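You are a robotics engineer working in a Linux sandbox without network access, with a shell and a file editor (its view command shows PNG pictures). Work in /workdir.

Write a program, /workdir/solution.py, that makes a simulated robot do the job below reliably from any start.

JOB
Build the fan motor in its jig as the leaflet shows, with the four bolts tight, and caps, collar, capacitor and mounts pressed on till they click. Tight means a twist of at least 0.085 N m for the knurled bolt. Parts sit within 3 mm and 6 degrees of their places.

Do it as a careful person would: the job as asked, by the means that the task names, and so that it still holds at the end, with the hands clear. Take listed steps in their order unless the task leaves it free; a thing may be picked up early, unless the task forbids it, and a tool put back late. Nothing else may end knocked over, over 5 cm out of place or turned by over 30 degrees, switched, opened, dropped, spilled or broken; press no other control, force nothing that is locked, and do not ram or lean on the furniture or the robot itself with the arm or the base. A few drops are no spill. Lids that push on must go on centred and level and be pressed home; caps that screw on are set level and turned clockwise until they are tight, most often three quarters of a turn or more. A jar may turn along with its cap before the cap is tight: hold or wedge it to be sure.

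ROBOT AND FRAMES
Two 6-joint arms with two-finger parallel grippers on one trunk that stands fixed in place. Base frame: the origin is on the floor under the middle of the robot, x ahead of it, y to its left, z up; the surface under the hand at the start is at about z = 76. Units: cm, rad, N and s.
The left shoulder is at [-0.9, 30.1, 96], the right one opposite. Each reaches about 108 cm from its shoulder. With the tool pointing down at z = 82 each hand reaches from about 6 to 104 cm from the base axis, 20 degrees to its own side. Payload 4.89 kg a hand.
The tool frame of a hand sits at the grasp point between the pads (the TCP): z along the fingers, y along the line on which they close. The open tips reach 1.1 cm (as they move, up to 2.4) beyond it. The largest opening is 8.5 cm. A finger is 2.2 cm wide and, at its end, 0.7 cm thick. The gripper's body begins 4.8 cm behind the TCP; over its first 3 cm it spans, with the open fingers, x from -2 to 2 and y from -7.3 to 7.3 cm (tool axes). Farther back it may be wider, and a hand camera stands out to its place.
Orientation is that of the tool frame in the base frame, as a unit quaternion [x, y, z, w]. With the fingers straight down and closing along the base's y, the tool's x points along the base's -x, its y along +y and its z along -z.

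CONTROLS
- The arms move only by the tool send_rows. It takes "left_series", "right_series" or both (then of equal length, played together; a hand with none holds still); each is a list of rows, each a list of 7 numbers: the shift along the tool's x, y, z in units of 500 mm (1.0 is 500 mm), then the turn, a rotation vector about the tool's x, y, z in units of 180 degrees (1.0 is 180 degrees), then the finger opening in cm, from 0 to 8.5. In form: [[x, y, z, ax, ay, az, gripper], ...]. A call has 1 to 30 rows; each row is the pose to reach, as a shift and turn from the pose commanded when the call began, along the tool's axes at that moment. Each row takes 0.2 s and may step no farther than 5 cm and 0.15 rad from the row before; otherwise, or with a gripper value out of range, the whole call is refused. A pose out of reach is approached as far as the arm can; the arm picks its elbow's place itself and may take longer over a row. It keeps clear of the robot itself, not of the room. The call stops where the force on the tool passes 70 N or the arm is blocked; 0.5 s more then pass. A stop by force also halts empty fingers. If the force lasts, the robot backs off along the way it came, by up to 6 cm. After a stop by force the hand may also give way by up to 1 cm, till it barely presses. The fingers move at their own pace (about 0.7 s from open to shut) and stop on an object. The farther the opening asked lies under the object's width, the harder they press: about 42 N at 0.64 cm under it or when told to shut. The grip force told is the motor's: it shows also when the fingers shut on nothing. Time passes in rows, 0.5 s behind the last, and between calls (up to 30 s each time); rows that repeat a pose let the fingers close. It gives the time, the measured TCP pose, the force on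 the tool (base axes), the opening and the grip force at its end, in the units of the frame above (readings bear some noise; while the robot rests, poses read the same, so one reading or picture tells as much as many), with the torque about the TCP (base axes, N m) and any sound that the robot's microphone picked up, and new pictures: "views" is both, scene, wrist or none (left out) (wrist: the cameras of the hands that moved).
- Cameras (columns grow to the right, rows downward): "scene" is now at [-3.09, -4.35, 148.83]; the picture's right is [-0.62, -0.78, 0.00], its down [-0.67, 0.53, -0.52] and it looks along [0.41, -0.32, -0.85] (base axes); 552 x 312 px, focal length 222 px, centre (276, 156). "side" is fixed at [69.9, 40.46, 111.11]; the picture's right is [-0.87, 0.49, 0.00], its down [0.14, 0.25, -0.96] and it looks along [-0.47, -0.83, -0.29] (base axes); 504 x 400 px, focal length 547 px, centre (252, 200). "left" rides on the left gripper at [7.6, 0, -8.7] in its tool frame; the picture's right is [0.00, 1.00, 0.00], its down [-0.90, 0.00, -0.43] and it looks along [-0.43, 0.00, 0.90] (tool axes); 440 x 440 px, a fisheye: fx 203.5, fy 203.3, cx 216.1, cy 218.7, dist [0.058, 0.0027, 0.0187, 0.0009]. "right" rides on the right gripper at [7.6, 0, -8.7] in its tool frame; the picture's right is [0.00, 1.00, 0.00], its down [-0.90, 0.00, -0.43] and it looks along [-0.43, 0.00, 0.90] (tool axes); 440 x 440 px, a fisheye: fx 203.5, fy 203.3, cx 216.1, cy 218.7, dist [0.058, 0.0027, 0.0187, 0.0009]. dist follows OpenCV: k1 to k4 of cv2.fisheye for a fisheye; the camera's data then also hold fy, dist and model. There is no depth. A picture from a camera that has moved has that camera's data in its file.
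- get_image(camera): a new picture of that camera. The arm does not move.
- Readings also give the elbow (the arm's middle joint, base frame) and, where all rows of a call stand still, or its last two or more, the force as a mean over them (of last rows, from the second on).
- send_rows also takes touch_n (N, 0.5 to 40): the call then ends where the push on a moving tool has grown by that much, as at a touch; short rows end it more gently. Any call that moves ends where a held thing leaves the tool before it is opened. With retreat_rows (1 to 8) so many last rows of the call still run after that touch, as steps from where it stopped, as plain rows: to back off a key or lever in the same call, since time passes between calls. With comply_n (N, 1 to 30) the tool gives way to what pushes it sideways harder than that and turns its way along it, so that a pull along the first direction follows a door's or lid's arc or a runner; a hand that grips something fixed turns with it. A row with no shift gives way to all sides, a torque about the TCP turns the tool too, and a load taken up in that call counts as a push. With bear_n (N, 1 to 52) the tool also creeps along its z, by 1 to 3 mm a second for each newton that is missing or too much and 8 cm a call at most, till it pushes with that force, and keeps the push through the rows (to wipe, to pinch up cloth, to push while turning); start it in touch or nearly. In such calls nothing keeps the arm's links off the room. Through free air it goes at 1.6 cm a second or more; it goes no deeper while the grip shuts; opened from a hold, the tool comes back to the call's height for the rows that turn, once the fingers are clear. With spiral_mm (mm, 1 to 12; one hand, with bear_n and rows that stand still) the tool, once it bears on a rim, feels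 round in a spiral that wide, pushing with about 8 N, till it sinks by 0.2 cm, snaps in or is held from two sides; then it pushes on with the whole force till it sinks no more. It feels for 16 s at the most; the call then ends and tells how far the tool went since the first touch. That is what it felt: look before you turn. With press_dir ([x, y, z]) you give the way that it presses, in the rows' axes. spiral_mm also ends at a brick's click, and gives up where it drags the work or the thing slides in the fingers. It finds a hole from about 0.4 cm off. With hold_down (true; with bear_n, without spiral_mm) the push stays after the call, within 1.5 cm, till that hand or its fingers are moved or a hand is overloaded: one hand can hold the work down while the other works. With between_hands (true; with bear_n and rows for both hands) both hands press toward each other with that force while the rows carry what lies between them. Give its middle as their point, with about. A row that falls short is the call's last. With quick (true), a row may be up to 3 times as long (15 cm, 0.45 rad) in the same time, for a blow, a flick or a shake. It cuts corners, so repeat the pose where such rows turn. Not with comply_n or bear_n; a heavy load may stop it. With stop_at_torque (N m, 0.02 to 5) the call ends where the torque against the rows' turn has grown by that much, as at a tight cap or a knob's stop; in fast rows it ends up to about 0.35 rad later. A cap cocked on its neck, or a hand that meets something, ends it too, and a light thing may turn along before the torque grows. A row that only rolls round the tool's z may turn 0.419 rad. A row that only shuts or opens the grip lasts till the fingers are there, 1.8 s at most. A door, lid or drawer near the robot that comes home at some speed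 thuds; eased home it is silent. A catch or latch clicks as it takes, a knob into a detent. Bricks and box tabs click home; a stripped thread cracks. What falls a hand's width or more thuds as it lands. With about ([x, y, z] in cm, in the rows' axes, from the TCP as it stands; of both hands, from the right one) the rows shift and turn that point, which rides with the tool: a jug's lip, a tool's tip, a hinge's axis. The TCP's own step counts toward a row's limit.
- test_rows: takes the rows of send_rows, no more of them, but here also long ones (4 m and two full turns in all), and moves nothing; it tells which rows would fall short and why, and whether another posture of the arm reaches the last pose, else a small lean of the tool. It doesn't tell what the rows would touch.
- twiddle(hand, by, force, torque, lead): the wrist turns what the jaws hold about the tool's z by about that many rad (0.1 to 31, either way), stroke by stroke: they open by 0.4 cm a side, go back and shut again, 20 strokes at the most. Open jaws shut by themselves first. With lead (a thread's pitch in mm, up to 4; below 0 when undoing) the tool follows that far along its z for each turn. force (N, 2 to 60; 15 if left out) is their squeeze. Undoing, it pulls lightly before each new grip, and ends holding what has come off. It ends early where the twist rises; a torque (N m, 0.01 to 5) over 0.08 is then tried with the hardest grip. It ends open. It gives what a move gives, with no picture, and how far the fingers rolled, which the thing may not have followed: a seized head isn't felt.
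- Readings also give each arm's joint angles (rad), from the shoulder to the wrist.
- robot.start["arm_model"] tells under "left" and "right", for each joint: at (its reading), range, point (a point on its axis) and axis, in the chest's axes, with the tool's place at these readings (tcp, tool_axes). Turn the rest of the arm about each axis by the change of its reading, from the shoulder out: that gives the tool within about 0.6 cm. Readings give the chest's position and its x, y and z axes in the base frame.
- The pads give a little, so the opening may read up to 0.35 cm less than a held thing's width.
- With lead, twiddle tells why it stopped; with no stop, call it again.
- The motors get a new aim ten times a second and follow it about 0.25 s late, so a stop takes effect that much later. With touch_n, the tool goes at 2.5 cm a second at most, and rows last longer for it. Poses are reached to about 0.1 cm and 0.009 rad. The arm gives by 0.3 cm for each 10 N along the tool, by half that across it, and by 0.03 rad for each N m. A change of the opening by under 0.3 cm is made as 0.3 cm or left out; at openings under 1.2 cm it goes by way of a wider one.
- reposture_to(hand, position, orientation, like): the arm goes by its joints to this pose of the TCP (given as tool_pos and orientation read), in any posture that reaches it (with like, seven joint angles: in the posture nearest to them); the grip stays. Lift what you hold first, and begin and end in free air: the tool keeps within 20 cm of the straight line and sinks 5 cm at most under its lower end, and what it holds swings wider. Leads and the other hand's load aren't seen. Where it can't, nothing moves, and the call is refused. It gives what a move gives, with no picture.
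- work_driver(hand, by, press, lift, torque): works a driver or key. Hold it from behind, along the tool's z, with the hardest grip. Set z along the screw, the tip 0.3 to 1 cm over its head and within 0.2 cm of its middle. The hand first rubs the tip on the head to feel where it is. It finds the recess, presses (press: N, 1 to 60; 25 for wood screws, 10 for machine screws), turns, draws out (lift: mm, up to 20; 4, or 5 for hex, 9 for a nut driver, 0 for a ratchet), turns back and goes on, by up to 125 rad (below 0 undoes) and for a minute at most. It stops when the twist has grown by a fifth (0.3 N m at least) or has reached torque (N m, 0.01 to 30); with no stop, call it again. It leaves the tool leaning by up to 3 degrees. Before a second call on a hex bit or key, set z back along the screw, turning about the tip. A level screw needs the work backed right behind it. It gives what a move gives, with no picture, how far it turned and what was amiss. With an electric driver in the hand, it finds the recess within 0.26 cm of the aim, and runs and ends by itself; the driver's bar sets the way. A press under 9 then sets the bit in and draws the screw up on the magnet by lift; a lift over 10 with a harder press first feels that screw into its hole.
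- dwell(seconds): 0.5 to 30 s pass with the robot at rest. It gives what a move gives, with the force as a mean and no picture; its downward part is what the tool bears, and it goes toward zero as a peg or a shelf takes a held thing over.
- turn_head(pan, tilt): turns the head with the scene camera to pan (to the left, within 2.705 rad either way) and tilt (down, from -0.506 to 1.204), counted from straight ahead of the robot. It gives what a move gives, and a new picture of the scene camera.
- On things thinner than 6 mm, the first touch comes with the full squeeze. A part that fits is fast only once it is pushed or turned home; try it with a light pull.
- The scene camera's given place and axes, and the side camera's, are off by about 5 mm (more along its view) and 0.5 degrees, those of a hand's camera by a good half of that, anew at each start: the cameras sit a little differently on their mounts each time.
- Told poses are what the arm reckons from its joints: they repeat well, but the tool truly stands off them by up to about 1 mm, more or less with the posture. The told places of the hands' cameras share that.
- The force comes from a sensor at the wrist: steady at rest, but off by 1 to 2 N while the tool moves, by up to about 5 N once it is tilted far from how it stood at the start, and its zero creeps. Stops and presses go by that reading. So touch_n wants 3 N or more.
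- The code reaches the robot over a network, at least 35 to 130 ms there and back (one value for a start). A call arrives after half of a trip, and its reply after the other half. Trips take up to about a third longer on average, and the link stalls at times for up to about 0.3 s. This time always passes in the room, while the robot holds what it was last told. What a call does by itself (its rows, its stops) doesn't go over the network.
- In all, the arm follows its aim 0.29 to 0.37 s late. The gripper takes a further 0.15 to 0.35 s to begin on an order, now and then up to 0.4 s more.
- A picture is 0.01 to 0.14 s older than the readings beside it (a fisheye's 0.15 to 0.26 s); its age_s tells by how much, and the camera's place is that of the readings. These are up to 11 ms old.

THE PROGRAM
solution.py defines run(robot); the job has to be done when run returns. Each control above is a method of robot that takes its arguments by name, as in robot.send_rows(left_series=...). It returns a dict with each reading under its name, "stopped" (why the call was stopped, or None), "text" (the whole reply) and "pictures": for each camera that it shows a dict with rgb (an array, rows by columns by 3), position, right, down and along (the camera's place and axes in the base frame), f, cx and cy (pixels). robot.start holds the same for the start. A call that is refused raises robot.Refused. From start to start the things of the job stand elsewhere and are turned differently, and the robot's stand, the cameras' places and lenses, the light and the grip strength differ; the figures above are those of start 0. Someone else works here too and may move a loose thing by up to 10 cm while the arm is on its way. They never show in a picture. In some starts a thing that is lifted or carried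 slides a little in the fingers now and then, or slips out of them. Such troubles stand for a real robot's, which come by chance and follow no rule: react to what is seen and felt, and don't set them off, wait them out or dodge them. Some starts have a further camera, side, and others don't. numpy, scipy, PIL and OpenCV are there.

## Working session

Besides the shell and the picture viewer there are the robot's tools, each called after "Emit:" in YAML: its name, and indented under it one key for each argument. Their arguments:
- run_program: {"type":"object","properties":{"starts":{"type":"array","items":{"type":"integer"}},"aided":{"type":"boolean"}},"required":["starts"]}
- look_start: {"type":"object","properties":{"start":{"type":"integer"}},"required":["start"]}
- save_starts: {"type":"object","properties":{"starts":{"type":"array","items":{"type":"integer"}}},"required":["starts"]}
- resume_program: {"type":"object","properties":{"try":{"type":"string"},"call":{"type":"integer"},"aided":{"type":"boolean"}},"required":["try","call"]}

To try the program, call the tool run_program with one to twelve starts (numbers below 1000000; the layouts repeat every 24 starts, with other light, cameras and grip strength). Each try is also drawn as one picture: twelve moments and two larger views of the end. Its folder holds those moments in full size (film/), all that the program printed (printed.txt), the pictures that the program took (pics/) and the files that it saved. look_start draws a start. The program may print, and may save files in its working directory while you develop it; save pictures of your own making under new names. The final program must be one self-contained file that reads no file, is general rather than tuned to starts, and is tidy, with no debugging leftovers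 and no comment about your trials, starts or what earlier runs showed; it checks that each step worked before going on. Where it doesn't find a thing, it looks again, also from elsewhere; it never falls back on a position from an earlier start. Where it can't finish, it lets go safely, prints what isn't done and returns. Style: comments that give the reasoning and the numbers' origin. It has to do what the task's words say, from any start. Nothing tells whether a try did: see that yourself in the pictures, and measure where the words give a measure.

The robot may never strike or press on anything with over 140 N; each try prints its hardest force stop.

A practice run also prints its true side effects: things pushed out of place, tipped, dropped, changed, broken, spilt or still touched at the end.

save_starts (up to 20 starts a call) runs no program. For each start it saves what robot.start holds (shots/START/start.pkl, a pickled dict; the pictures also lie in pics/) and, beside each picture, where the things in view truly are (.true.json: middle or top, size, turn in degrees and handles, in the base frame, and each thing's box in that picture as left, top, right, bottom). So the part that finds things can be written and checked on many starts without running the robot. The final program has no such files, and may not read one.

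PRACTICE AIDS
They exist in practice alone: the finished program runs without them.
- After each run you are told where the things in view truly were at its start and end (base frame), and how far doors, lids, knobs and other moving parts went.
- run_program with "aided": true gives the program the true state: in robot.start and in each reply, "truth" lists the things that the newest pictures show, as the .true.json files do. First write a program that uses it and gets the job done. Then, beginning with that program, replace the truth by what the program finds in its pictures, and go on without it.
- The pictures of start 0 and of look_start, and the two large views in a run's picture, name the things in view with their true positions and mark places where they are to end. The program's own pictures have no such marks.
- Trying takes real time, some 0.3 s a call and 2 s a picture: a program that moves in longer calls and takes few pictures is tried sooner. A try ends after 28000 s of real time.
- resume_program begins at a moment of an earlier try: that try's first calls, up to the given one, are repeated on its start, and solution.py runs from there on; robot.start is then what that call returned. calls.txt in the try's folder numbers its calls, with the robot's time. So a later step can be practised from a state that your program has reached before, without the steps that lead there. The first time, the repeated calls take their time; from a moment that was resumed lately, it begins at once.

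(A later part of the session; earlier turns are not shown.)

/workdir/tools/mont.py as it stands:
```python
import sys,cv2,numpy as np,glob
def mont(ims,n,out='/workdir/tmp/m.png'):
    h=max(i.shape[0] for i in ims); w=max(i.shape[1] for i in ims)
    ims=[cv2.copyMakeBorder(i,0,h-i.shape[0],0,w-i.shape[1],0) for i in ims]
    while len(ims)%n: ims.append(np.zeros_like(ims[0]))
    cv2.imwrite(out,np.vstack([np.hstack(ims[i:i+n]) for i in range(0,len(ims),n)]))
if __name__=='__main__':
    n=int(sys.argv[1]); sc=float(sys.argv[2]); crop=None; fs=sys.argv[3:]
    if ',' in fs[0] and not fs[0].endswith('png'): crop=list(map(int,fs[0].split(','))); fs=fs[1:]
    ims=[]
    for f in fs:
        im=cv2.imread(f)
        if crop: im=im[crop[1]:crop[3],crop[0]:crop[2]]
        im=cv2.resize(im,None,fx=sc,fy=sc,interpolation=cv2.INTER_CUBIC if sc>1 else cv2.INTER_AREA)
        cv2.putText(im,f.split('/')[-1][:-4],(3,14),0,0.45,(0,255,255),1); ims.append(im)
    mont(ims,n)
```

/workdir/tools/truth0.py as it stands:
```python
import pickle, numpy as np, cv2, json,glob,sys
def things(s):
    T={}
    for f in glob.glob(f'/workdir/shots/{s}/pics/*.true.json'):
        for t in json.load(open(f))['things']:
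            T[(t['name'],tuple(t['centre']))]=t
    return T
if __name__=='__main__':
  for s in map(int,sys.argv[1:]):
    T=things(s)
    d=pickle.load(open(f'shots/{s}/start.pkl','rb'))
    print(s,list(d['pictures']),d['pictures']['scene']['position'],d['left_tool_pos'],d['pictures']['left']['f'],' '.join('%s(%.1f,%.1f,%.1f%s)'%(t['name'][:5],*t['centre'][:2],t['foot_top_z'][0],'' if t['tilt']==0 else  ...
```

```bash
cd /workdir && cat src/45_parts.py src/50_look.py
```

```text
# --------------------------------------------------------------------------------------------------
# The parts
# --------------------------------------------------------------------------------------------------

@dataclass(eq=False)
class Kind:
    """A sort of part. Its frame has the origin in the middle of its foot and z along its axis."""
    name: str
    width: float
    height: float
    outline: np.ndarray
    patches: list            # (paint, samples), a sample being a place and a normal on the surface
    solids: list
    is_round: bool = True
    reversible: bool = False  # both ends look alike


def patch(radius, z, facing=1):
    return rim(radius, z, facing)[:, [0, 3]]


def flank(radius, zs):
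    """Surface samples on the side of a cylinder that faces the camera."""
    return np.array([(radius * out + z * UP, out) for out in heading(np.linspace(-0.9, 0.9, 5))
                     for z in zs])


def ring(name, paint, radius, height, bore, recess=None):
    """A plain ring, or a cap if its underside has a recess of that radius."""
    holes = [rim(bore, height, hole=True), rim(recess or bore, 0, -1, hole=True)]
    if recess:
        holes.append(rim(bore, height - 0.2, -1, hole=True))
    middle = (radius + bore) / 2
    surface = [patch(middle, height), patch(middle, 0, -1),
               flank(radius, np.linspace(0.25, 0.75, int(2 * height) + 1) * height)]
    return Kind(name, 2 * radius, height, np.vstack([drum(radius, 0, height)] + holes),
                [(paint, np.vstack(surface))], [post(0, 0, radius, 0, height)],
                reversible=not recess)


def plate(z, facing=1):
    """The square face, with its four bolt holes, that stator and front bracket share."""
    return np.vstack([square((-3.1, 3.1), (-3.1, 3.1), z, facing, 0.6)]
                     + [rim(0.28, z, facing, at, hole=True)[::2] for at in BOLT_HOLES])


SLEEVE = ring('sleeve bearing', 'bronze', 0.75, 1.4, 0.42)
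FELT = ring('felt ring', 'cream', 1.25, 0.6, 0.79)
BLACK_CAP = ring('black cap', 'black', 1.64, 1.05, 0.65, recess=1.35)
BRASS_CAP = ring('brass cap', 'brass', 1.64, 1.05, 0.65, recess=1.35)
SPACER = ring('nylon spacer', 'white', 0.75, 1.0, 0.42)
WASHER = ring('fibre washer', 'red', 0.95, 0.2, 0.42)
COLLAR = ring('collar', 'green', 1.1, 0.9, 0.41)
MOUNT = ring('rubber mount', 'black', 0.8, 1.2, 0.33)
CAPACITOR = Kind(
    'capacitor', 2.4, 4.4, np.vstack([drum(1.2, 0, 4.4), rim(0.95, 4.4, hole=True)]),
    [('white', np.vstack([flank(1.2, (0.4, 1.6, 2.8, 4.0)), patch(0.6, 0, -1)])),
     ('black', patch(0.5, 4.4))], [post(0, 0, 1.2, 0, 4.4)])
BOLT = Kind(
    'bolt', 1.36, 6.1, np.vstack([drum(0.68, 4.6, 6.1), drum(0.2, 0, 3.6, ends=())]),
    [('steel', patch(0.35, 6.1))], [post(0, 0, 0.68, 4.6, 6.1), post(0, 0, 0.2, 0, 4.6)])
ROTOR = Kind(
    'rotor', 3.4, 12.7,
    np.vstack([drum(1.7, 3.85, 5.85, ends=()), rim(1.58, 6.15), rim(1.58, 3.55, -1),
               drum(0.4, 0.1, 2.6, ends=(-1,)), drum(0.4, 6.6, 12.6, ends=(1,))]),
    [('steel', np.vstack([patch(1.1, 6.15), patch(1.1, 3.55, -1), flank(0.4, (8, 10, 12))[2::5]]))],
    [post(0, 0, 1.7, 3.55, 6.15), post(0, 0, 0.4, 0, 12.7)])
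STATOR = Kind(
    'stator', 6.2, 3.4,
    np.vstack([plate(2.7), rim(2.7, 3.2, hole=True), rim(1.87, 3.35, hole=True)]),
    [('copper', patch(2.3, 3.4)),
     ('steel', np.array([((*at, 2.7), UP) for corner in BOLT_HOLES / 2.45
                         for at in (corner * (2.85, 1.85), corner * (1.85, 2.85))]))],
    [box((-3.1, 3.1), (-3.1, 3.1), (0.7, 2.7)), post(0, 0, 2.75, 0, 3.4)], is_round=False)
FRONT_BRACKET = Kind(
    'front bracket', 6.2, 3.1,
    np.vstack([plate(2.5), rim(1.64, 3.1), rim(0.8, 3.1, hole=True)]
              + [square(sorted((1.9 * x, 3.0 * x)), sorted((3.1 * y, 3.42 * y)), 2.4, spacing=0.3)
                 for x, y in grid((-1, 1), (-1, 1))]),
    [('steel', np.vstack([patch(2.6, 2.5), patch(1.25, 3.1)[::2],
                          [((*at, 2.4), UP) for at in grid((-2.7, -2.2, 2.2, 2.7), (-3.27, 3.27))]]))],
    [box((-3.1, 3.1), (-3.1, 3.1), (0.5, 2.5)), post(0, 0, 1.65, 2.5, 3.1)]
    + [box((1.9 * x, 3.0 * x), (-3.42, 3.42), (0, 2.5)) for x in (-1, 1)], is_round=False)


@dataclass(eq=False)
class Part:
    kind: Kind
    foot: np.ndarray
    axes: np.ndarray
    score: float = 0.0       # how well the pictures bear this pose out

    @property
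    def centre(self):
        return self.foot + self.axes[:, 2] * self.kind.height / 2

    @property
    def upright(self):
        return self.axes[2, 2] > 0.9995

    def solids(self):
        return [solid.placed(self.foot, self.axes) for solid in self.kind.solids]


def resemblance(kind, views, feet, axes, coarseness=0.0):
    """How well each pose explains the views, from 0 to about 1.5.

    It adds the contrast along the edges and the paint on the faces, less that paint round about."""
    total = weight = 0.0
    for view in views:
        if kind.is_round:
            side = unit(np.cross(axes[..., 2], view.position - feet))
            axes = np.stack([np.cross(side, axes[..., 2]), side, axes[..., 2]], -1)
        pixels, normals, faces = trace(view, kind.outline, feet, axes)
        seen = (faces > 0) * sample(view.free(), pixels)
        edges = np.sum(seen * contrast(view, pixels, (0.8 + 1.2 * coarseness) * normals), 1)
        border = seen * (faces == 1)
        spill = np.sum(border * sample(view.likeness(kind.patches[0][0]), pixels + 2.5 * normals), 1)
        painted = area = 0.0
        for paint, surface in kind.patches:
            places = feet[:, None] + surface[:, 0] @ axes.transpose(0, 2, 1)
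            facing = np.sum(unit(view.position - places) * (surface[:, 1] @ axes.transpose(0, 2, 1)), -1)
            spots = view.project(places)
            shown = np.maximum(facing - 0.1, 0) * sample(view.free(), spots)
            painted += np.sum(shown * sample(view.likeness(paint), spots), 1)
            area += shown.sum(1)
        share = seen.sum(1) / np.maximum((faces > 0).sum(1), 1)
        total += share * (edges / (seen.sum(1) + 1)
                          + 0.7 * (painted / (area + 0.3) - spill / (border.sum(1) + 1)))
        weight += share
    return total / np.maximum(weight, 0.5 * len(views))


def sinking(kind, feet, axes):
    """How far each pose reaches under the board or bench top; below zero if it hovers."""
    corners = np.vstack([solid.corners() for solid in kind.solids])
    corners = feet[:, None] + corners @ axes.transpose(0, 2, 1)
    return -np.minimum(BOARD.distance(corners), corners[..., 2] - TABLE_Z).min(1)


def refine(part, views, shift, spin=0.0, tilt=0.0, count=300):
    """The best pose near the part's. Without tilt it stays as it rests, on a level support."""
    kind = part.kind

    def poses(trials):
        axes = turn(UP, trials[:, 5]) @ turn(trials[:, 3:] * [1, 1, 0]) @ part.axes
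        return part.centre + trials[:, :3] - axes[..., 2] * kind.height / 2, axes

    def score(trials, coarseness):
        feet, axes = poses(trials)
        found = resemblance(kind, views, feet, axes, coarseness)
        if tilt:
            found -= 0.3 * np.clip(np.abs(sinking(kind, feet, axes)) - 0.1, 0, 0.5)
        return found

    spread = np.array([shift, shift, shift * (tilt > 0), tilt, tilt, spin])
    trials = np.vstack([np.zeros(6), RANDOM.uniform(-1, 1, (count, 6)) * spread])
    best, found = climb(score, trials, np.minimum(0.3 * spread, 0.3), 12 if tilt else 7)
    feet, axes = poses(best[None])
    return Part(kind, feet[0], axes[0], found)


def lying_axes(kind):
    """A part with a thin shaft rests on its thick piece and the shaft's end."""
    return turn(Y, np.pi / 2 - {BOLT: 0.1, ROTOR: -0.035}.get(kind, 0.0))


def locate(kind, views, place, reach=0.8):
    """The pose near the place that explains the views best: standing, lying or leaning."""
    def resting(axes, level):
        foot = np.append(place[:2], 50.0) - axes[:, 2] * kind.height / 2
        lowest = min(solid.placed(foot, axes).corners()[:, 2].min() for solid in kind.solids)
        return Part(kind, foot + (level - lowest) * UP, axes)

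    levels = np.unique(ground(place + (reach + 0.3) * grid((-1, 1), (-1, 1), (0,))))
    found = [refine(resting(np.eye(3), level), views, reach, 0 if kind.is_round else np.pi / 2,
                    count=150 if kind.is_round else 900) for level in levels]
    if not kind.is_round:   # a square's outline fits nearly as well after a quarter turn
        found += [refine(Part(kind, part.foot, part.axes @ turn(UP, np.pi / 2)), views, 0.1, 0.05,
                         count=20) for part in found]
    else:
        found += [refine(resting(lying_axes(kind), level), views, reach + 0.15 * kind.height, np.pi,
                         count=int(300 + 150 * kind.height)) for level in levels]
    for part in found:   # of two poses that fit alike, the plainer one is likelier
        part.score -= 0.02 * (not part.upright) + 0.5 * np.clip(
            abs(sinking(kind, part.foot[None], part.axes[None])[0]) - 0.15, 0, 0.5)
    best = max(found, key=lambda part: part.score)
    props = RACK, STAND, SOCKET, *JIG, *PEGS
    room = min([solid.distance(best.centre) for solid in props]
               + [abs(BOARD.distance(np.append(best.centre[:2], BOARD.centre[2])))])
    if room < 0.7 * max(kind.width, kind.height) + 0.3 or kind is ROTOR:
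        tries = [refine(best, views, 0.3, 0.1, 0.3)]
        if kind.is_round and kind is not ROTOR:
            tries += [refine(Part(kind, place + (0.3 - kind.height / 2 - place[2]) * UP, np.eye(3)),
                             views, reach, 0, 1.0, count=2000)]
        leaning = max(tries, key=lambda part: part.score)
        leaning.score -= 0.04
        off = length(np.cross(leaning.axes[:, 2], best.axes[:, 2])) * max(kind.width, kind.height)
        if leaning.score > best.score and off > 0.3:
            best = leaning
    return best


def sightings(kind, views, region, count):
    """The places in the region where the kind's paint stands out most, the likeliest first."""
    step = 0.25
    xs, ys = (np.arange(*limits, step) for limits in region)
    plan = grid(xs, ys, (0,)).reshape(len(xs), len(ys), 3)
    plan[..., 2] = ground(plan)
    taken = np.min([solid.distance(plan + 0.3 * UP) for solid in JIG + CLUTTER + [RACK]], 0) < 0.2
    best = np.zeros(taken.shape)
    for height in {0.8 * min(kind.height, 7.7), 0.8 * min(kind.width, kind.height)}:
        total, weight = 0.0, 0.3
        for view in views:
            pixels = view.project(plan + height * UP)
            trust = sample(view.free(), pixels) * unit(view.position - plan)[..., 2] ** 4
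            total += trust * sample(view.likeness(kind.patches[0][0]), pixels)
            weight += trust
        inner, outer = (cv2.GaussianBlur(total / weight, None, share * kind.width / step)
                        for share in (0.3, 0.7))
        best = np.maximum(best, np.where(taken, 0, inner - outer))
    peaks = (best == cv2.dilate(best, np.ones((9, 9)))) & (best > max(0.2 * best.max(), 0.01))
    return plan[peaks][np.argsort(-best[peaks])[:count]]


def clear_views(views, place, solids, count=3):
    """The views that show the place largest, and unhidden."""
    def merit(view):
        ray = np.linspace(place, view.position, 60)[4:]
        hidden = gaps(ray[None], 0.0, solids)[0] < 0.1
        shown = sample(view.free(), view.project(place + grid((-1, 1), (-1, 1), (0,)))).mean()
        return shown ** 2 * (0.3 if hidden else 1) / length(view.position - place)

    ranked = sorted(((merit(view), view) for view in views), key=lambda entry: -entry[0])
    return [view for value, view in ranked[:count] if value >= 0.5 * ranked[0][0]]
# --------------------------------------------------------------------------------------------------
# Looking
# --------------------------------------------------------------------------------------------------

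def attitudes(leans, spins=24):
    """Tool axes for all rolls, with the tool leaning by the angles to all sides."""
    rolled = turn(UP, np.arange(spins) * 2 * np.pi / spins) @ DOWNWARD
    return np.concatenate([turn(heading(side * np.pi / 4), lean) @ rolled
                           for lean in leans for side in range(8 if lean else 1)])


def effort(hand, positions, axes):
    """About how many seconds the hand needs to get to each pose."""
    position, now = hand.aimed_pose()
    swing = np.abs(hand.posture(positions, axes) - hand.posture(position, now))[:, 3:].max(1)
    return 0.2 * np.maximum(length(positions - position) / 4, swing / 0.13)


def viewpoint(hand, target, distance, solids, earlier=(), size=1.5, lean=0.0):
    """A pose that shows the target unhidden and from another side than the earlier views did."""
    axes = attitudes((0, 0.25, 0.5, 0.8))
    # The target is to appear a little above the picture's middle, clear of the fingertips.
    sights = axes @ unit(CAMERA_AXES[2] - 0.1 * CAMERA_AXES[1])
    for reach in distance + np.array([0, 3, 7, 12]):
        positions = target - reach * sights - axes @ CAMERA_PLACE
        cost = (0.06 * effort(hand, positions, axes)
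                + np.abs(np.arccos(np.clip(-axes[:, 2, 2], -1, 1)) - lean)
                + 4 * np.maximum(sights[:, 2] + 0.7, 0))
        for view in earlier:
            apart = np.arccos(np.clip(sights @ unit(target - view.position), -1, 1))
            cost += 4 * np.maximum(0.55 - apart, 0)
        rays = target - sights[:, None] * np.arange(size, reach, 0.7)[:, None]
        cost += 1.5 * np.maximum(0.6 * size - gaps(rays, 0.0, solids), 0)
        cost[~hand.reaches(positions, axes, spare=1.0)] = np.inf
        for chosen in np.array_split(np.argsort(cost)[:np.isfinite(cost).sum()], 8):
            if len(chosen):
                free = hand.clearance(positions[chosen], axes[chosen], hand.opening(), solids) > 1.5
                if free.any():
                    return positions[chosen[free][0]], axes[chosen[free][0]]
    raise Trouble('no place to look from')


def rough_bench(views):
    """The bench frame to a centimetre or so, from the colours of board, bench top and floor."""
    steps = np.arange(-130, 131.0)
    # Green less blue, in logarithms: grey room, yellow bench top, wooden board.
    tones = np.array([0.05, 0.63, 0.31], np.float32)
    xs, ys = np.arange(-32, 23.0), np.arange(-31, 58.0)
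    plan = grid(xs, ys, (TABLE_Z - 1,)).reshape(len(xs), len(ys), 3)
    pattern = np.eye(3, dtype=np.float32)[(TABLE.distance(plan) < 0) * 1 + (BOARD.distance(plan) < 0)]
    pattern *= np.float32([0.5, 1, 2])   # the board counts most: the rest is partly covered
    plane = grid(steps + 60, steps, (ROUGH_BOARD_Z - 0.5,)).reshape(len(steps), len(steps), 3)
    votes = 0
    for view in views:
        pixels = view.project(plane)
        colour = sample(np.log(view.rgb), pixels)
        likeness = np.exp(-(((colour[..., 1] - colour[..., 2])[..., None] - tones) / 0.13) ** 2)
        votes += likeness * sample(view.free(), pixels)[..., None]
    votes -= votes.mean(-1, keepdims=True)
    found = []
    for yaw in np.radians(np.arange(-180, 180, 1.5)):
        cells = grid(steps, steps) @ turn(UP, yaw)[:2, :2].T + 130
        turned = sample(votes, cells[:, ::-1].reshape(len(steps), len(steps), 2))
        _, best, _, (column, row) = cv2.minMaxLoc(cv2.matchTemplate(turned, pattern, cv2.TM_CCORR))
        offset = np.array([steps[row] - xs[0], steps[column] - ys[0], 0])
        found.append((best / pattern.sum(), yaw, (60, 0, ROUGH_BOARD_Z) + turn(UP, yaw) @ offset))
    return max(found, key=lambda entry: entry[0])
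```

```bash
cd /workdir && cat solution.py tools/data.py tools/tsurvey.py tools/build.py tools/lay.py py
```

```text
import sys,pickle; sys.path.insert(0,'/workdir/tools')
from sol import *
def run(robot):
    q,yaw,o=rough_bench([View(d) for d in robot.start['pictures'].values()])
    R=turn(UP,yaw); hands=[Hand(robot,n) for n in ('right','left')]
    for h in hands: h.origin,h.axes=o,R
    T={}; log=[]
    def note(tr):
        for t in tr:
            if any(k in t['name'] for k in ('sleeve','felt','cap','stator','rotor','spacer','washer','front br','bolt','collar','mount')):
                for k in [k for k in T if k[0]==t['name'] and length(np.subtract(k[1],t['centre']))<0.6]: del T[k]
                T[t['name'],tuple(t['centre'])]=t
    def solids():
        out=list(FIXTURES)
        for t in T.values():
            c=(t['centre']-o)@R; r=(max(t['size']) if t['tilt']>30 else t['size'][0]*(1.4 if t['size'][0]>6 else 1))/2
            out.append(post(c[0],c[1],r,-1,t['foot_top_z'][1]-77.2))
        return out
    note(robot.start['truth']); active=[None]
    for h in hands: h.park(solids())
    def look(h,tag,P,dist,earlier=(),**k):
        p,a=viewpoint(h,np.array(P,float),dist,solids(),earlier,**k)
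        if active[0] not in (None,h): active[0].park(solids())
        active[0]=h; h.travel(p,a,solids())
        r=robot.get_image(camera=h.name); note(r['truth']); d=r['pictures'][h.name]
        log.append(dict(tag=tag,hand=h.name,data=d,opening=h.opening(),truth=r['truth'],target=R@P+o))
        return View(d,h,h.opening())
    far=[length((o-SHOULDER*h.mirror)[:2]) for h in hands]
    h=hands[int(far[1]<far[0]-12)]
    try:
        vs=[]
        for dist,lean in ((26,0),(17,0),(17,0),(18,.5),(18,.5),(24,0)):
            vs.append(look(h,'jig',(0,0,3),dist,vs[-3:],size=3,lean=lean))
        for P in ((0,-16),(-15,-18),(-15,0),(-15,22),(4,30),(1,12)):
            try: look(h,'survey',(*P,0),24)
            except Trouble as e: print(P,e)
        todo=sorted(T.values(),key=lambda t:-((t['centre']-o)@R)[1]); seen=set()
        for t in todo:
            if t['name'] in seen and ('bolt' in t['name'] or 'felt' in t['name']): continue
            seen.add(t['name']); vs=[]
            for k in range(3):
                try: vs.append(look(h,t['name'],(t['centre']-o)@R,14+0.5*max(t['size']),vs,size=0.6+max(t['size'])*.6))
                except Trouble as e: print(t['name'],e)
    finally:
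        pickle.dump((log,list(T.values())),open('log.pkl','wb')); print(h.name,len(T),len(log))
import sys,pickle,glob,os,time; sys.path.insert(0,'/workdir/tools')
from sol import *
from mont import mont
import lay
np.set_printoptions(precision=3,suppress=True,linewidth=200)
class H:
    def __init__(s,o,yaw,e=np.zeros(6)): s.origin=np.array(o); s.axes=turn(UP,yaw); s.camera_error=np.array(e); s.balance=np.float32(1)
def calib(run,verbose=True):
    s=int(run.split('start')[1]); log,T=pickle.load(open(run+'/log.pkl','rb')); o,yaw=lay.bench(lay.allthings(s%24))
    h=H(o+[0.9,-0.8,0],yaw+0.025); L=[l for l in log if l['tag']=='jig']; t=time.time()
    b,q=bench_offset(View(L[0]['data'],h),2.2,0.05); h.origin=h.origin+h.axes@b[:3]; h.axes=h.axes@turn(UP,b[3])
    vs=[View(l['data'],h) for l in L]; r=[bench_offset(v,0.9,0.004) for v in vs]
    e=adjust(h,vs,[b[:3] for b,_ in r]); z0=h.origin[2]; e0=h.camera_error.copy()
    e=adjust(h,vs,np.zeros((len(vs),3)),77.2)
    if verbose: print(s,round(q,2),np.array([q for _,q in r]).round(2),'err %.2f'%e,'dz %.2f'%(z0-77.2),(h.origin-o)[:2],'yaw %.3f'%(np.arctan2(h.axes[1,0],h.axes[0,0])-yaw),h.camera_error,e0[:3]-h.camera_error[:3],'%.0fs'%(time.time()-t))
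    pickle.dump(h.__dict__,open(run+'/cal.pkl','wb'))
def load(run):
    if not os.path.exists(run+'/cal.pkl'): calib(run)
    h=H([0,0,0],0); h.__dict__.update(pickle.load(open(run+'/cal.pkl','rb')))
    log,T=pickle.load(open(run+'/log.pkl','rb'))
    for l in log: l['view']=View(l['data'],h,l['opening']); l['P']=(l['target']-h.origin)@h.axes
    return h,log,T
def crop(v,P,half,sc,pts=(),text='',gain=1):
    c=np.round(v.project(np.array(P,float))).astype(int); im=cv2.copyMakeBorder(v.data['rgb'][...,::-1],300,300,300,300,0)
    c=np.clip(c,-100,540); im=im[c[1]+300-half:c[1]+300+half,c[0]+300-half:c[0]+300+half]
    im=cv2.convertScaleAbs(cv2.resize(im,None,fx=sc,fy=sc,interpolation=cv2.INTER_CUBIC),alpha=gain)
    for px in pts: cv2.circle(im,tuple(np.round(((px-c+half+.5)*sc-.5)*4).astype(int)),4,(255,255,0),-1,cv2.LINE_AA,2)
    cv2.putText(im,text,(2,11),0,0.38,(255,255,255),1)
    return im
def dots(v,outline,o=np.zeros(3),ax=np.eye(3)):
    px,n,f=trace(v,outline,np.array(o,float)[None],ax[None]); return px[0][f[0]>0]
def runs(): return sorted({r.split('start')[1]:r for r in sorted(glob.glob('/workdir/runs/02[0-4]_start*')) if os.path.exists(r+'/log.pkl')}.values(),key=lambda r:int(r.split('start')[1]))
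if __name__=='__main__':
    for r in runs(): calib(r)
from data import *
KINDS={STATOR:1,FRONT_BRACKET:1,ROTOR:1,CAPACITOR:1,BLACK_CAP:1,BRASS_CAP:1,COLLAR:1,SLEEVE:2,SPACER:1,MOUNT:2}
TN={BLACK_CAP:'black',BRASS_CAP:'brass'}
def pdots(v,p):
    ax=p.axes
    if p.kind.is_round:
        side=unit(np.cross(ax[:,2],v.position-p.foot)); ax=np.stack([np.cross(side,ax[:,2]),side,ax[:,2]],-1)
    return dots(v,p.kind.outline,p.foot,ax)
def err(p,h,T):
    c=[(length((t['centre']-h.origin)@h.axes-p.centre),t['tilt']) for t in T if TN.get(p.kind,p.kind.name) in t['name']]
    return min(c) if c else (99,0)
if __name__=='__main__':
  for r in runs():
    h,log,T=load(r); vs=[l['view'] for l in log if l['tag'] in('jig','survey')]; t0=time.time(); print(r)
    for k,n in KINDS.items():
        out=[]
        for P in sightings(k,vs,((-21.5,30),(-36,46)),n+3):
            p=locate(k,clear_views(vs,P+.7*UP,FIXTURES),P); e,tt=err(p,h,T)
            out.append('%.2f(%.0f,%.0f T%.0f)'%(p.score,*p.centre[:2],np.degrees(np.arccos(min(1,p.axes[2,2]))))+('*%.2f/T%d'%(e,tt) if e<2 else ''))
        print('  ',k.name[:7].ljust(7),*out)
    print(round(time.time()-t0))
import glob,sys
src='\n\n'.join(open(f).read() for f in sorted(glob.glob('/workdir/src/[0-9]*.py')))
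open('/workdir/tools/sol.py','w').write(src)
if len(sys.argv)>1:
    open('/workdir/solution.py','w').write(src+('' if sys.argv[1]=='final' else '\n\n'+open(sys.argv[1]).read()))
import sys,glob,json,numpy as np
sys.path.insert(0,'/workdir/tools')
from truth0 import things
from scipy.spatial.transform import Rotation as Rot
def allthings(l):
    T={}
    for s in range(l,200,24):
        T.update(things(s))
    return list(T.values())
def bench(ts):
    f=[t for t in ts if 'felt' in t['name']]
    b=[t for t in ts if 'bolt' in t['name']]
    if len(f)==2:
        yaw=np.radians(f[0]['yaw']+90); R=Rot.from_euler('z',yaw).as_matrix()
        return np.mean([t['centre'] for t in f],0)-R@[-8.5,15.5,1.1],yaw
    if len(b)!=4: return bench(allthings(16))
    yaw=np.radians(b[0]['yaw']+90); R=Rot.from_euler('z',yaw).as_matrix()
    o=np.mean([t['centre'] for t in b],0)-R@[-1.5,-25.5,0]; o[2]=77.2
    return o,yaw
if __name__=='__main__':
    for l in range(24):
        ts=allthings(l)
        try:o,yaw=bench(ts)
        except Exception as e: print(l,'?'); continue
        R=Rot.from_euler('z',yaw).as_matrix()
        print(l,o.round(1)[:2],round(np.degrees(yaw)),' '.join('%s(%.0f,%.0f%s)'%(t['name'][:3]+t['name'].split()[-1][0],*((t['centre']-o)@R)[:2],'' if t['tilt']==0 else ' T%d'%t['tilt']) for t in sorted(ts,key=lambda t:t['name']) if not any(k in t['name'] for k in ('felt','bolt','washer'))))
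#!/bin/bash
PYTHONPATH=/workdir/tools:$PYTHONPATH OMP_NUM_THREADS=1 OPENBLAS_NUM_THREADS=1 exec python3 "$@"
```

```bash
cd /workdir && python3 tools/lay.py; cat tools/aid.py; ls runs tools tmp | head -150
```

```text
0 [ 44.5 -38. ] 0 blac(-7,7) brac(-17,-12) frob(7,-12) nyls(-8,23) rotr(4,15) shac(-1,13) sleb(-20,14) sleb(-17,26) stas(4,34)
1 [65.4  4.6] 45 blac(-16,-4) brac(-19,-13 T46) frob(10,-19 T10) frob(10,-19 T10) nyls(-12,21) nyls(-12,21) rotr(9,27) shac(-2,-17) shac(-2,-17) sleb(-6,6) sleb(-18,11) sleb(-5,6) stas(1,35) stas(2,35)
2 [76.   8.2] 45 blac(-11,-2) brac(-3,8) frob(8,-19 T12) nyls(-14,23) rotr(10,22) shac(-18,-21) sleb(-2,-9) sleb(-3,14) stas(5,15)
3 [65.4 11.7] 45 blac(-13,31 T24) brac(-16,11) frob(5,-13) nyls(-16,-3) rotr(6,26) shac(-18,-26) sleb(-5,5) sleb(-4,24) stas(4,12)
4 [72.5 18.8] 45 blac(-3,21) brac(-10,0) frob(6,-17) nyls(-19,27) rotr(2,31) shac(-1,10) sleb(-18,-7) sleb(-1,16) stas(9,19)
5 [72.5 11.7] 45 blac(-14,25) brac(-9,-12) frob(7,-14) nyls(-14,12) rotr(9,23) shac(-20,-2 T90) sleb(-8,3) sleb(-19,17) stas(5,12)
6 [72.5 -2.4] 45 blac(-15,30 T42) brac(-16,-26) frob(6,-12) nyls(-20,21 T90) rotr(5,25) shac(-20,-3 T90) shac(-20,-3 T90) sleb(-18,10) sleb(-6,-10) stas(4,11) stas(4,11)
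7 [69. -6.] 45 blac(-13,11) brac(-9,-7) frob(6,-16) nyls(-13,-4) rotr(5,23) shac(-9,3) sleb(-5,17) sleb(-13,23) stas(2,15)
8 [79.6 -2.4] 45 blac(1,17) brac(-4,-12) frob(6,-18) nyls(-3,11) rotr(1,35) shac(-17,-7) sleb(-10,-11) sleb(-15,-2) stas(9,18)
9 [76.   8.2] 45 blac(-4,7) brac(-15,11) frob(7,-17) nyls(-20,-4 T90) rotr(2,15) shac(-17,-15) sleb(-19,22 T90) sleb(-9,4) stas(4,33)
10 [79.6 11.7] 45 blac(-11,2) brac(-6,-3) frob(6,-19) nyls(-18,30) rotr(4,26) shac(-16,-23) sleb(-14,-4) sleb(-13,-9) stas(8,13)
11 [79.6 -2.4] 45 blac(-17,19) brac(-17,-2) frob(3,-19) nyls(-1,17) rotr(11,3) shac(-4,-20) sleb(-4,25) sleb(-5,30) stas(7,32 T14)
12 [76.   8.2] 45 blac(-4,29) brac(-9,-12) frob(3,-15) nyls(-5,14) rotr(9,20) shac(-1,13) sleb(-2,8) sleb(-1,21) stas(8,30 T19)
13 [79.6 11.7] 45 blac(-18,31 T24) brac(-4,6) frob(2,14) nyls(-18,20) rotr(5,22) shac(-15,1) sleb(-2,23) sleb(-20,5) stas(3,31 T15)
14 [84.5  2. ] 0 blac(-11,27) brac(-16,14) frob(7,-14) nyls(-17,24) rotr(2,30) shac(-4,-19) sleb(-15,-9) sleb(-15,7) stas(9,24)
15 [69.  15.2] 45 blac(-7,30 T25) brac(-18,12) frob(6,-19) nyls(-16,-4) rotr(1,32) shac(-18,4) sleb(-11,-21) sleb(-18,26) stas(8,15)
16 [69.   8.2] 45 blac(-18,17) brac(-15,-24) frob(6,-14) nyls(-18,6) rotr(8,22) shac(-16,-1) sleb(-8,32 T180) sleb(-5,-7) stas(8,14)
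17 [76.  15.3] 45 blac(-16,19) brac(-6,-18) frob(3,-17) nyls(-2,10) rotr(3,33) shac(-13,-27) sleb(-18,31 T90) sleb(1,20) stas(8,16)
18 [65.4  4.6] 45 blac(-11,27) brac(-8,-11) frob(7,12) nyls(1,14) rotr(8,32) shac(-19,-14 T44) sleb(-5,17) sleb(-16,1) stas(7,23)
19 [65.4  4.6] 45 blac(-1,16) brac(-7,-11) frob(4,-11) nyls(-13,17) rotr(9,28) shac(-8,-0) sleb(-15,-6) sleb(-8,7) stas(9,17)
20 [79.6  4.6] 45 blac(-19,19 T39) brac(-5,7) frob(8,-16 T14) nyls(-10,25) rotr(10,15) shac(-4,-7) sleb(-6,23) sleb(-3,26) stas(6,32 T5)
21 [76.  15.3] 45 blac(-18,29 T30) brac(-17,-10) frob(4,-17) nyls(-18,14) rotr(20,21 T92) rouc(-16,2 T90) shac(-18,-16) sleb(-4,11) sleb(-3,21) stas(3,12)
22 [76.   8.2] 45 blac(-8,30 T35) brac(-13,-18) frob(3,-15) nyls(-2,30) rotr(6,29) shac(-17,-12) sleb(-3,11) sleb(-9,-3) stas(8,19)
23 [69.   8.2] 45 blac(-8,30 T25) brac(-10,-10) frob(6,-15) nyls(-14,1) rotr(20,19 T90) shac(-14,-25) sleb(1,21) sleb(-4,21) stas(7,33)
import sys; sys.path.insert(0,'/workdir/tools')
from sol import *
import lay
def down(yaw=0.): return turn(UP,yaw)@DOWNWARD
def extra(r,h):
    return [l[:260] for l in r['text'].split('\n') if not l.startswith(('left_','right_','chest','time','head',h+' joints','stopped in','truth'))]
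class A:
    def __init__(s,robot,l):
        s.r=robot; s.o,s.yaw=lay.bench(lay.allthings(l)); s.Rb=turn(UP,s.yaw)
        if 'right_tool_pos' not in robot.start: robot.start.update(robot.dwell(seconds=0.5))
        s.R,s.L=Hand(robot,'right'),Hand(robot,'left')
        for h in (s.R,s.L):
            h.origin,h.axes=s.o,s.Rb; h.asked_opening=h.opening()-(1.0 if h.reading('gripper_force')>5 else 0); h.asked_opening=max(0,h.asked_opening)
        s.h=s.R
    def show(s,tag=''):
        h=s.h; print('  ',tag,h.pose()[0].round(2),'F',h.force().round(1),'T',h.reading('ft_torque'),'w',h.opening(),h.reading('gripper_force'),*extra(h.reply,h.name))
    def truth(s,name,cam=None):
        out=[]
        for t in s.r.get_image(camera=cam or s.h.name)['truth']:
            if name in t['name']:
                t['c']=(t['centre']-s.o)@s.Rb; t['z']=np.array(t['foot_top_z'])-77.2; out.append(t)
        return out
    def rep(s,name):
        for t in s.truth(name):
            if np.hypot(*t['c'][:2])<7: print('   TRUE',t['name'],t['c'].round(2),t['z'].round(1),t['tilt'],t['yaw'],t['size'])
        s.L.picture()
    def go(s,p,ax=None,H=19):
        h=s.h; ax=h.aimed_pose()[1] if ax is None else ax
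        way,wa=h.route(np.array(p,float),ax,H); h.send(way[3::3],wa[3::3],rest=2)
    def pick(s,t,w,tip,yaw,sq=0.7,H=19):
        h=s.h; c=t['c']; print('pick',t['name'],c.round(2))
        h.asked_opening=min(8.5,w+1.2); z=tip+tip_depth(w)
        s.go([c[0],c[1],z+3],down(yaw),H); h.picture(); h.shift(-3*UP,rest=2); h.picture()
        h.grip(w-sq); s.show('grip'); h.picture(); h.line(np.r_[c[:2],H],rest=2); s.show('lift'); h.picture()
        s.below=z-t['z'][0]; s.w=w
    def put(s,xy,z0,z1,yaw,H=19,n=5):
        h=s.h; s.go([*xy,z0+s.below],down(yaw),H); h.picture(); s.L.picture()
        h.line(np.r_[xy,z1+s.below],step=0.25,touch=n); s.show('put foot %.2f'%(h.pose()[0][2]-s.below))
    def press(s,n,**k):
        h=s.h; h.call('send_rows',**{h.name+'_series':[[0]*6+[h.asked_opening]]*8},bear_n=n,**k)
        p,a=h.base_pose(); h.aim=(p-GIVE*h.force()[2]*UP,a); s.show('press %g tip %.2f'%(n,h.pose()[0][2]-tip_depth(h.opening())))
    def rel(s,name,up=3):
        h=s.h; h.line(h.pose()[0]); h.grip(s.w+0.8); h.shift(up*UP,rest=2); s.rep(name)
    def look(s,h,P,ax,dist,H=25):
        p=np.array(P,float)-ax@(CAMERA_PLACE+dist*unit(np.array([-0.6,0,0.8])))
        way,wa=h.route(p,ax,H); h.send(way[3::3],wa[3::3],rest=2); return h.picture()
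    def first(s,name,l,k=0):
        t=[t for t in lay.allthings(l) if name in t['name']][k]
        t['c']=(t['centre']-s.o)@s.Rb; t['z']=np.array(t['foot_top_z'])-77.2; return t
runs:
002_start1
005_start14
006_start14
007_start0
007_start14
008_start0
009_start19
010_start19
011_start19
012_start19
013_start7
014_start7
015_start7
016_start7
017_start7
018_start7
019_start7
020_start0
020_start1
020_start21
020_start6

tmp:
a.png
leaflet.png
m.png
t1.py
t2.py
t3.py
t4.py
t5.py
t6.py

tools:
__pycache__
aid.py
ba.py
build.py
cam.py
data.py
exp.py
lay.py
meas.py
mont.py
mot.py
sol.py
truth0.py
tsurvey.py
```

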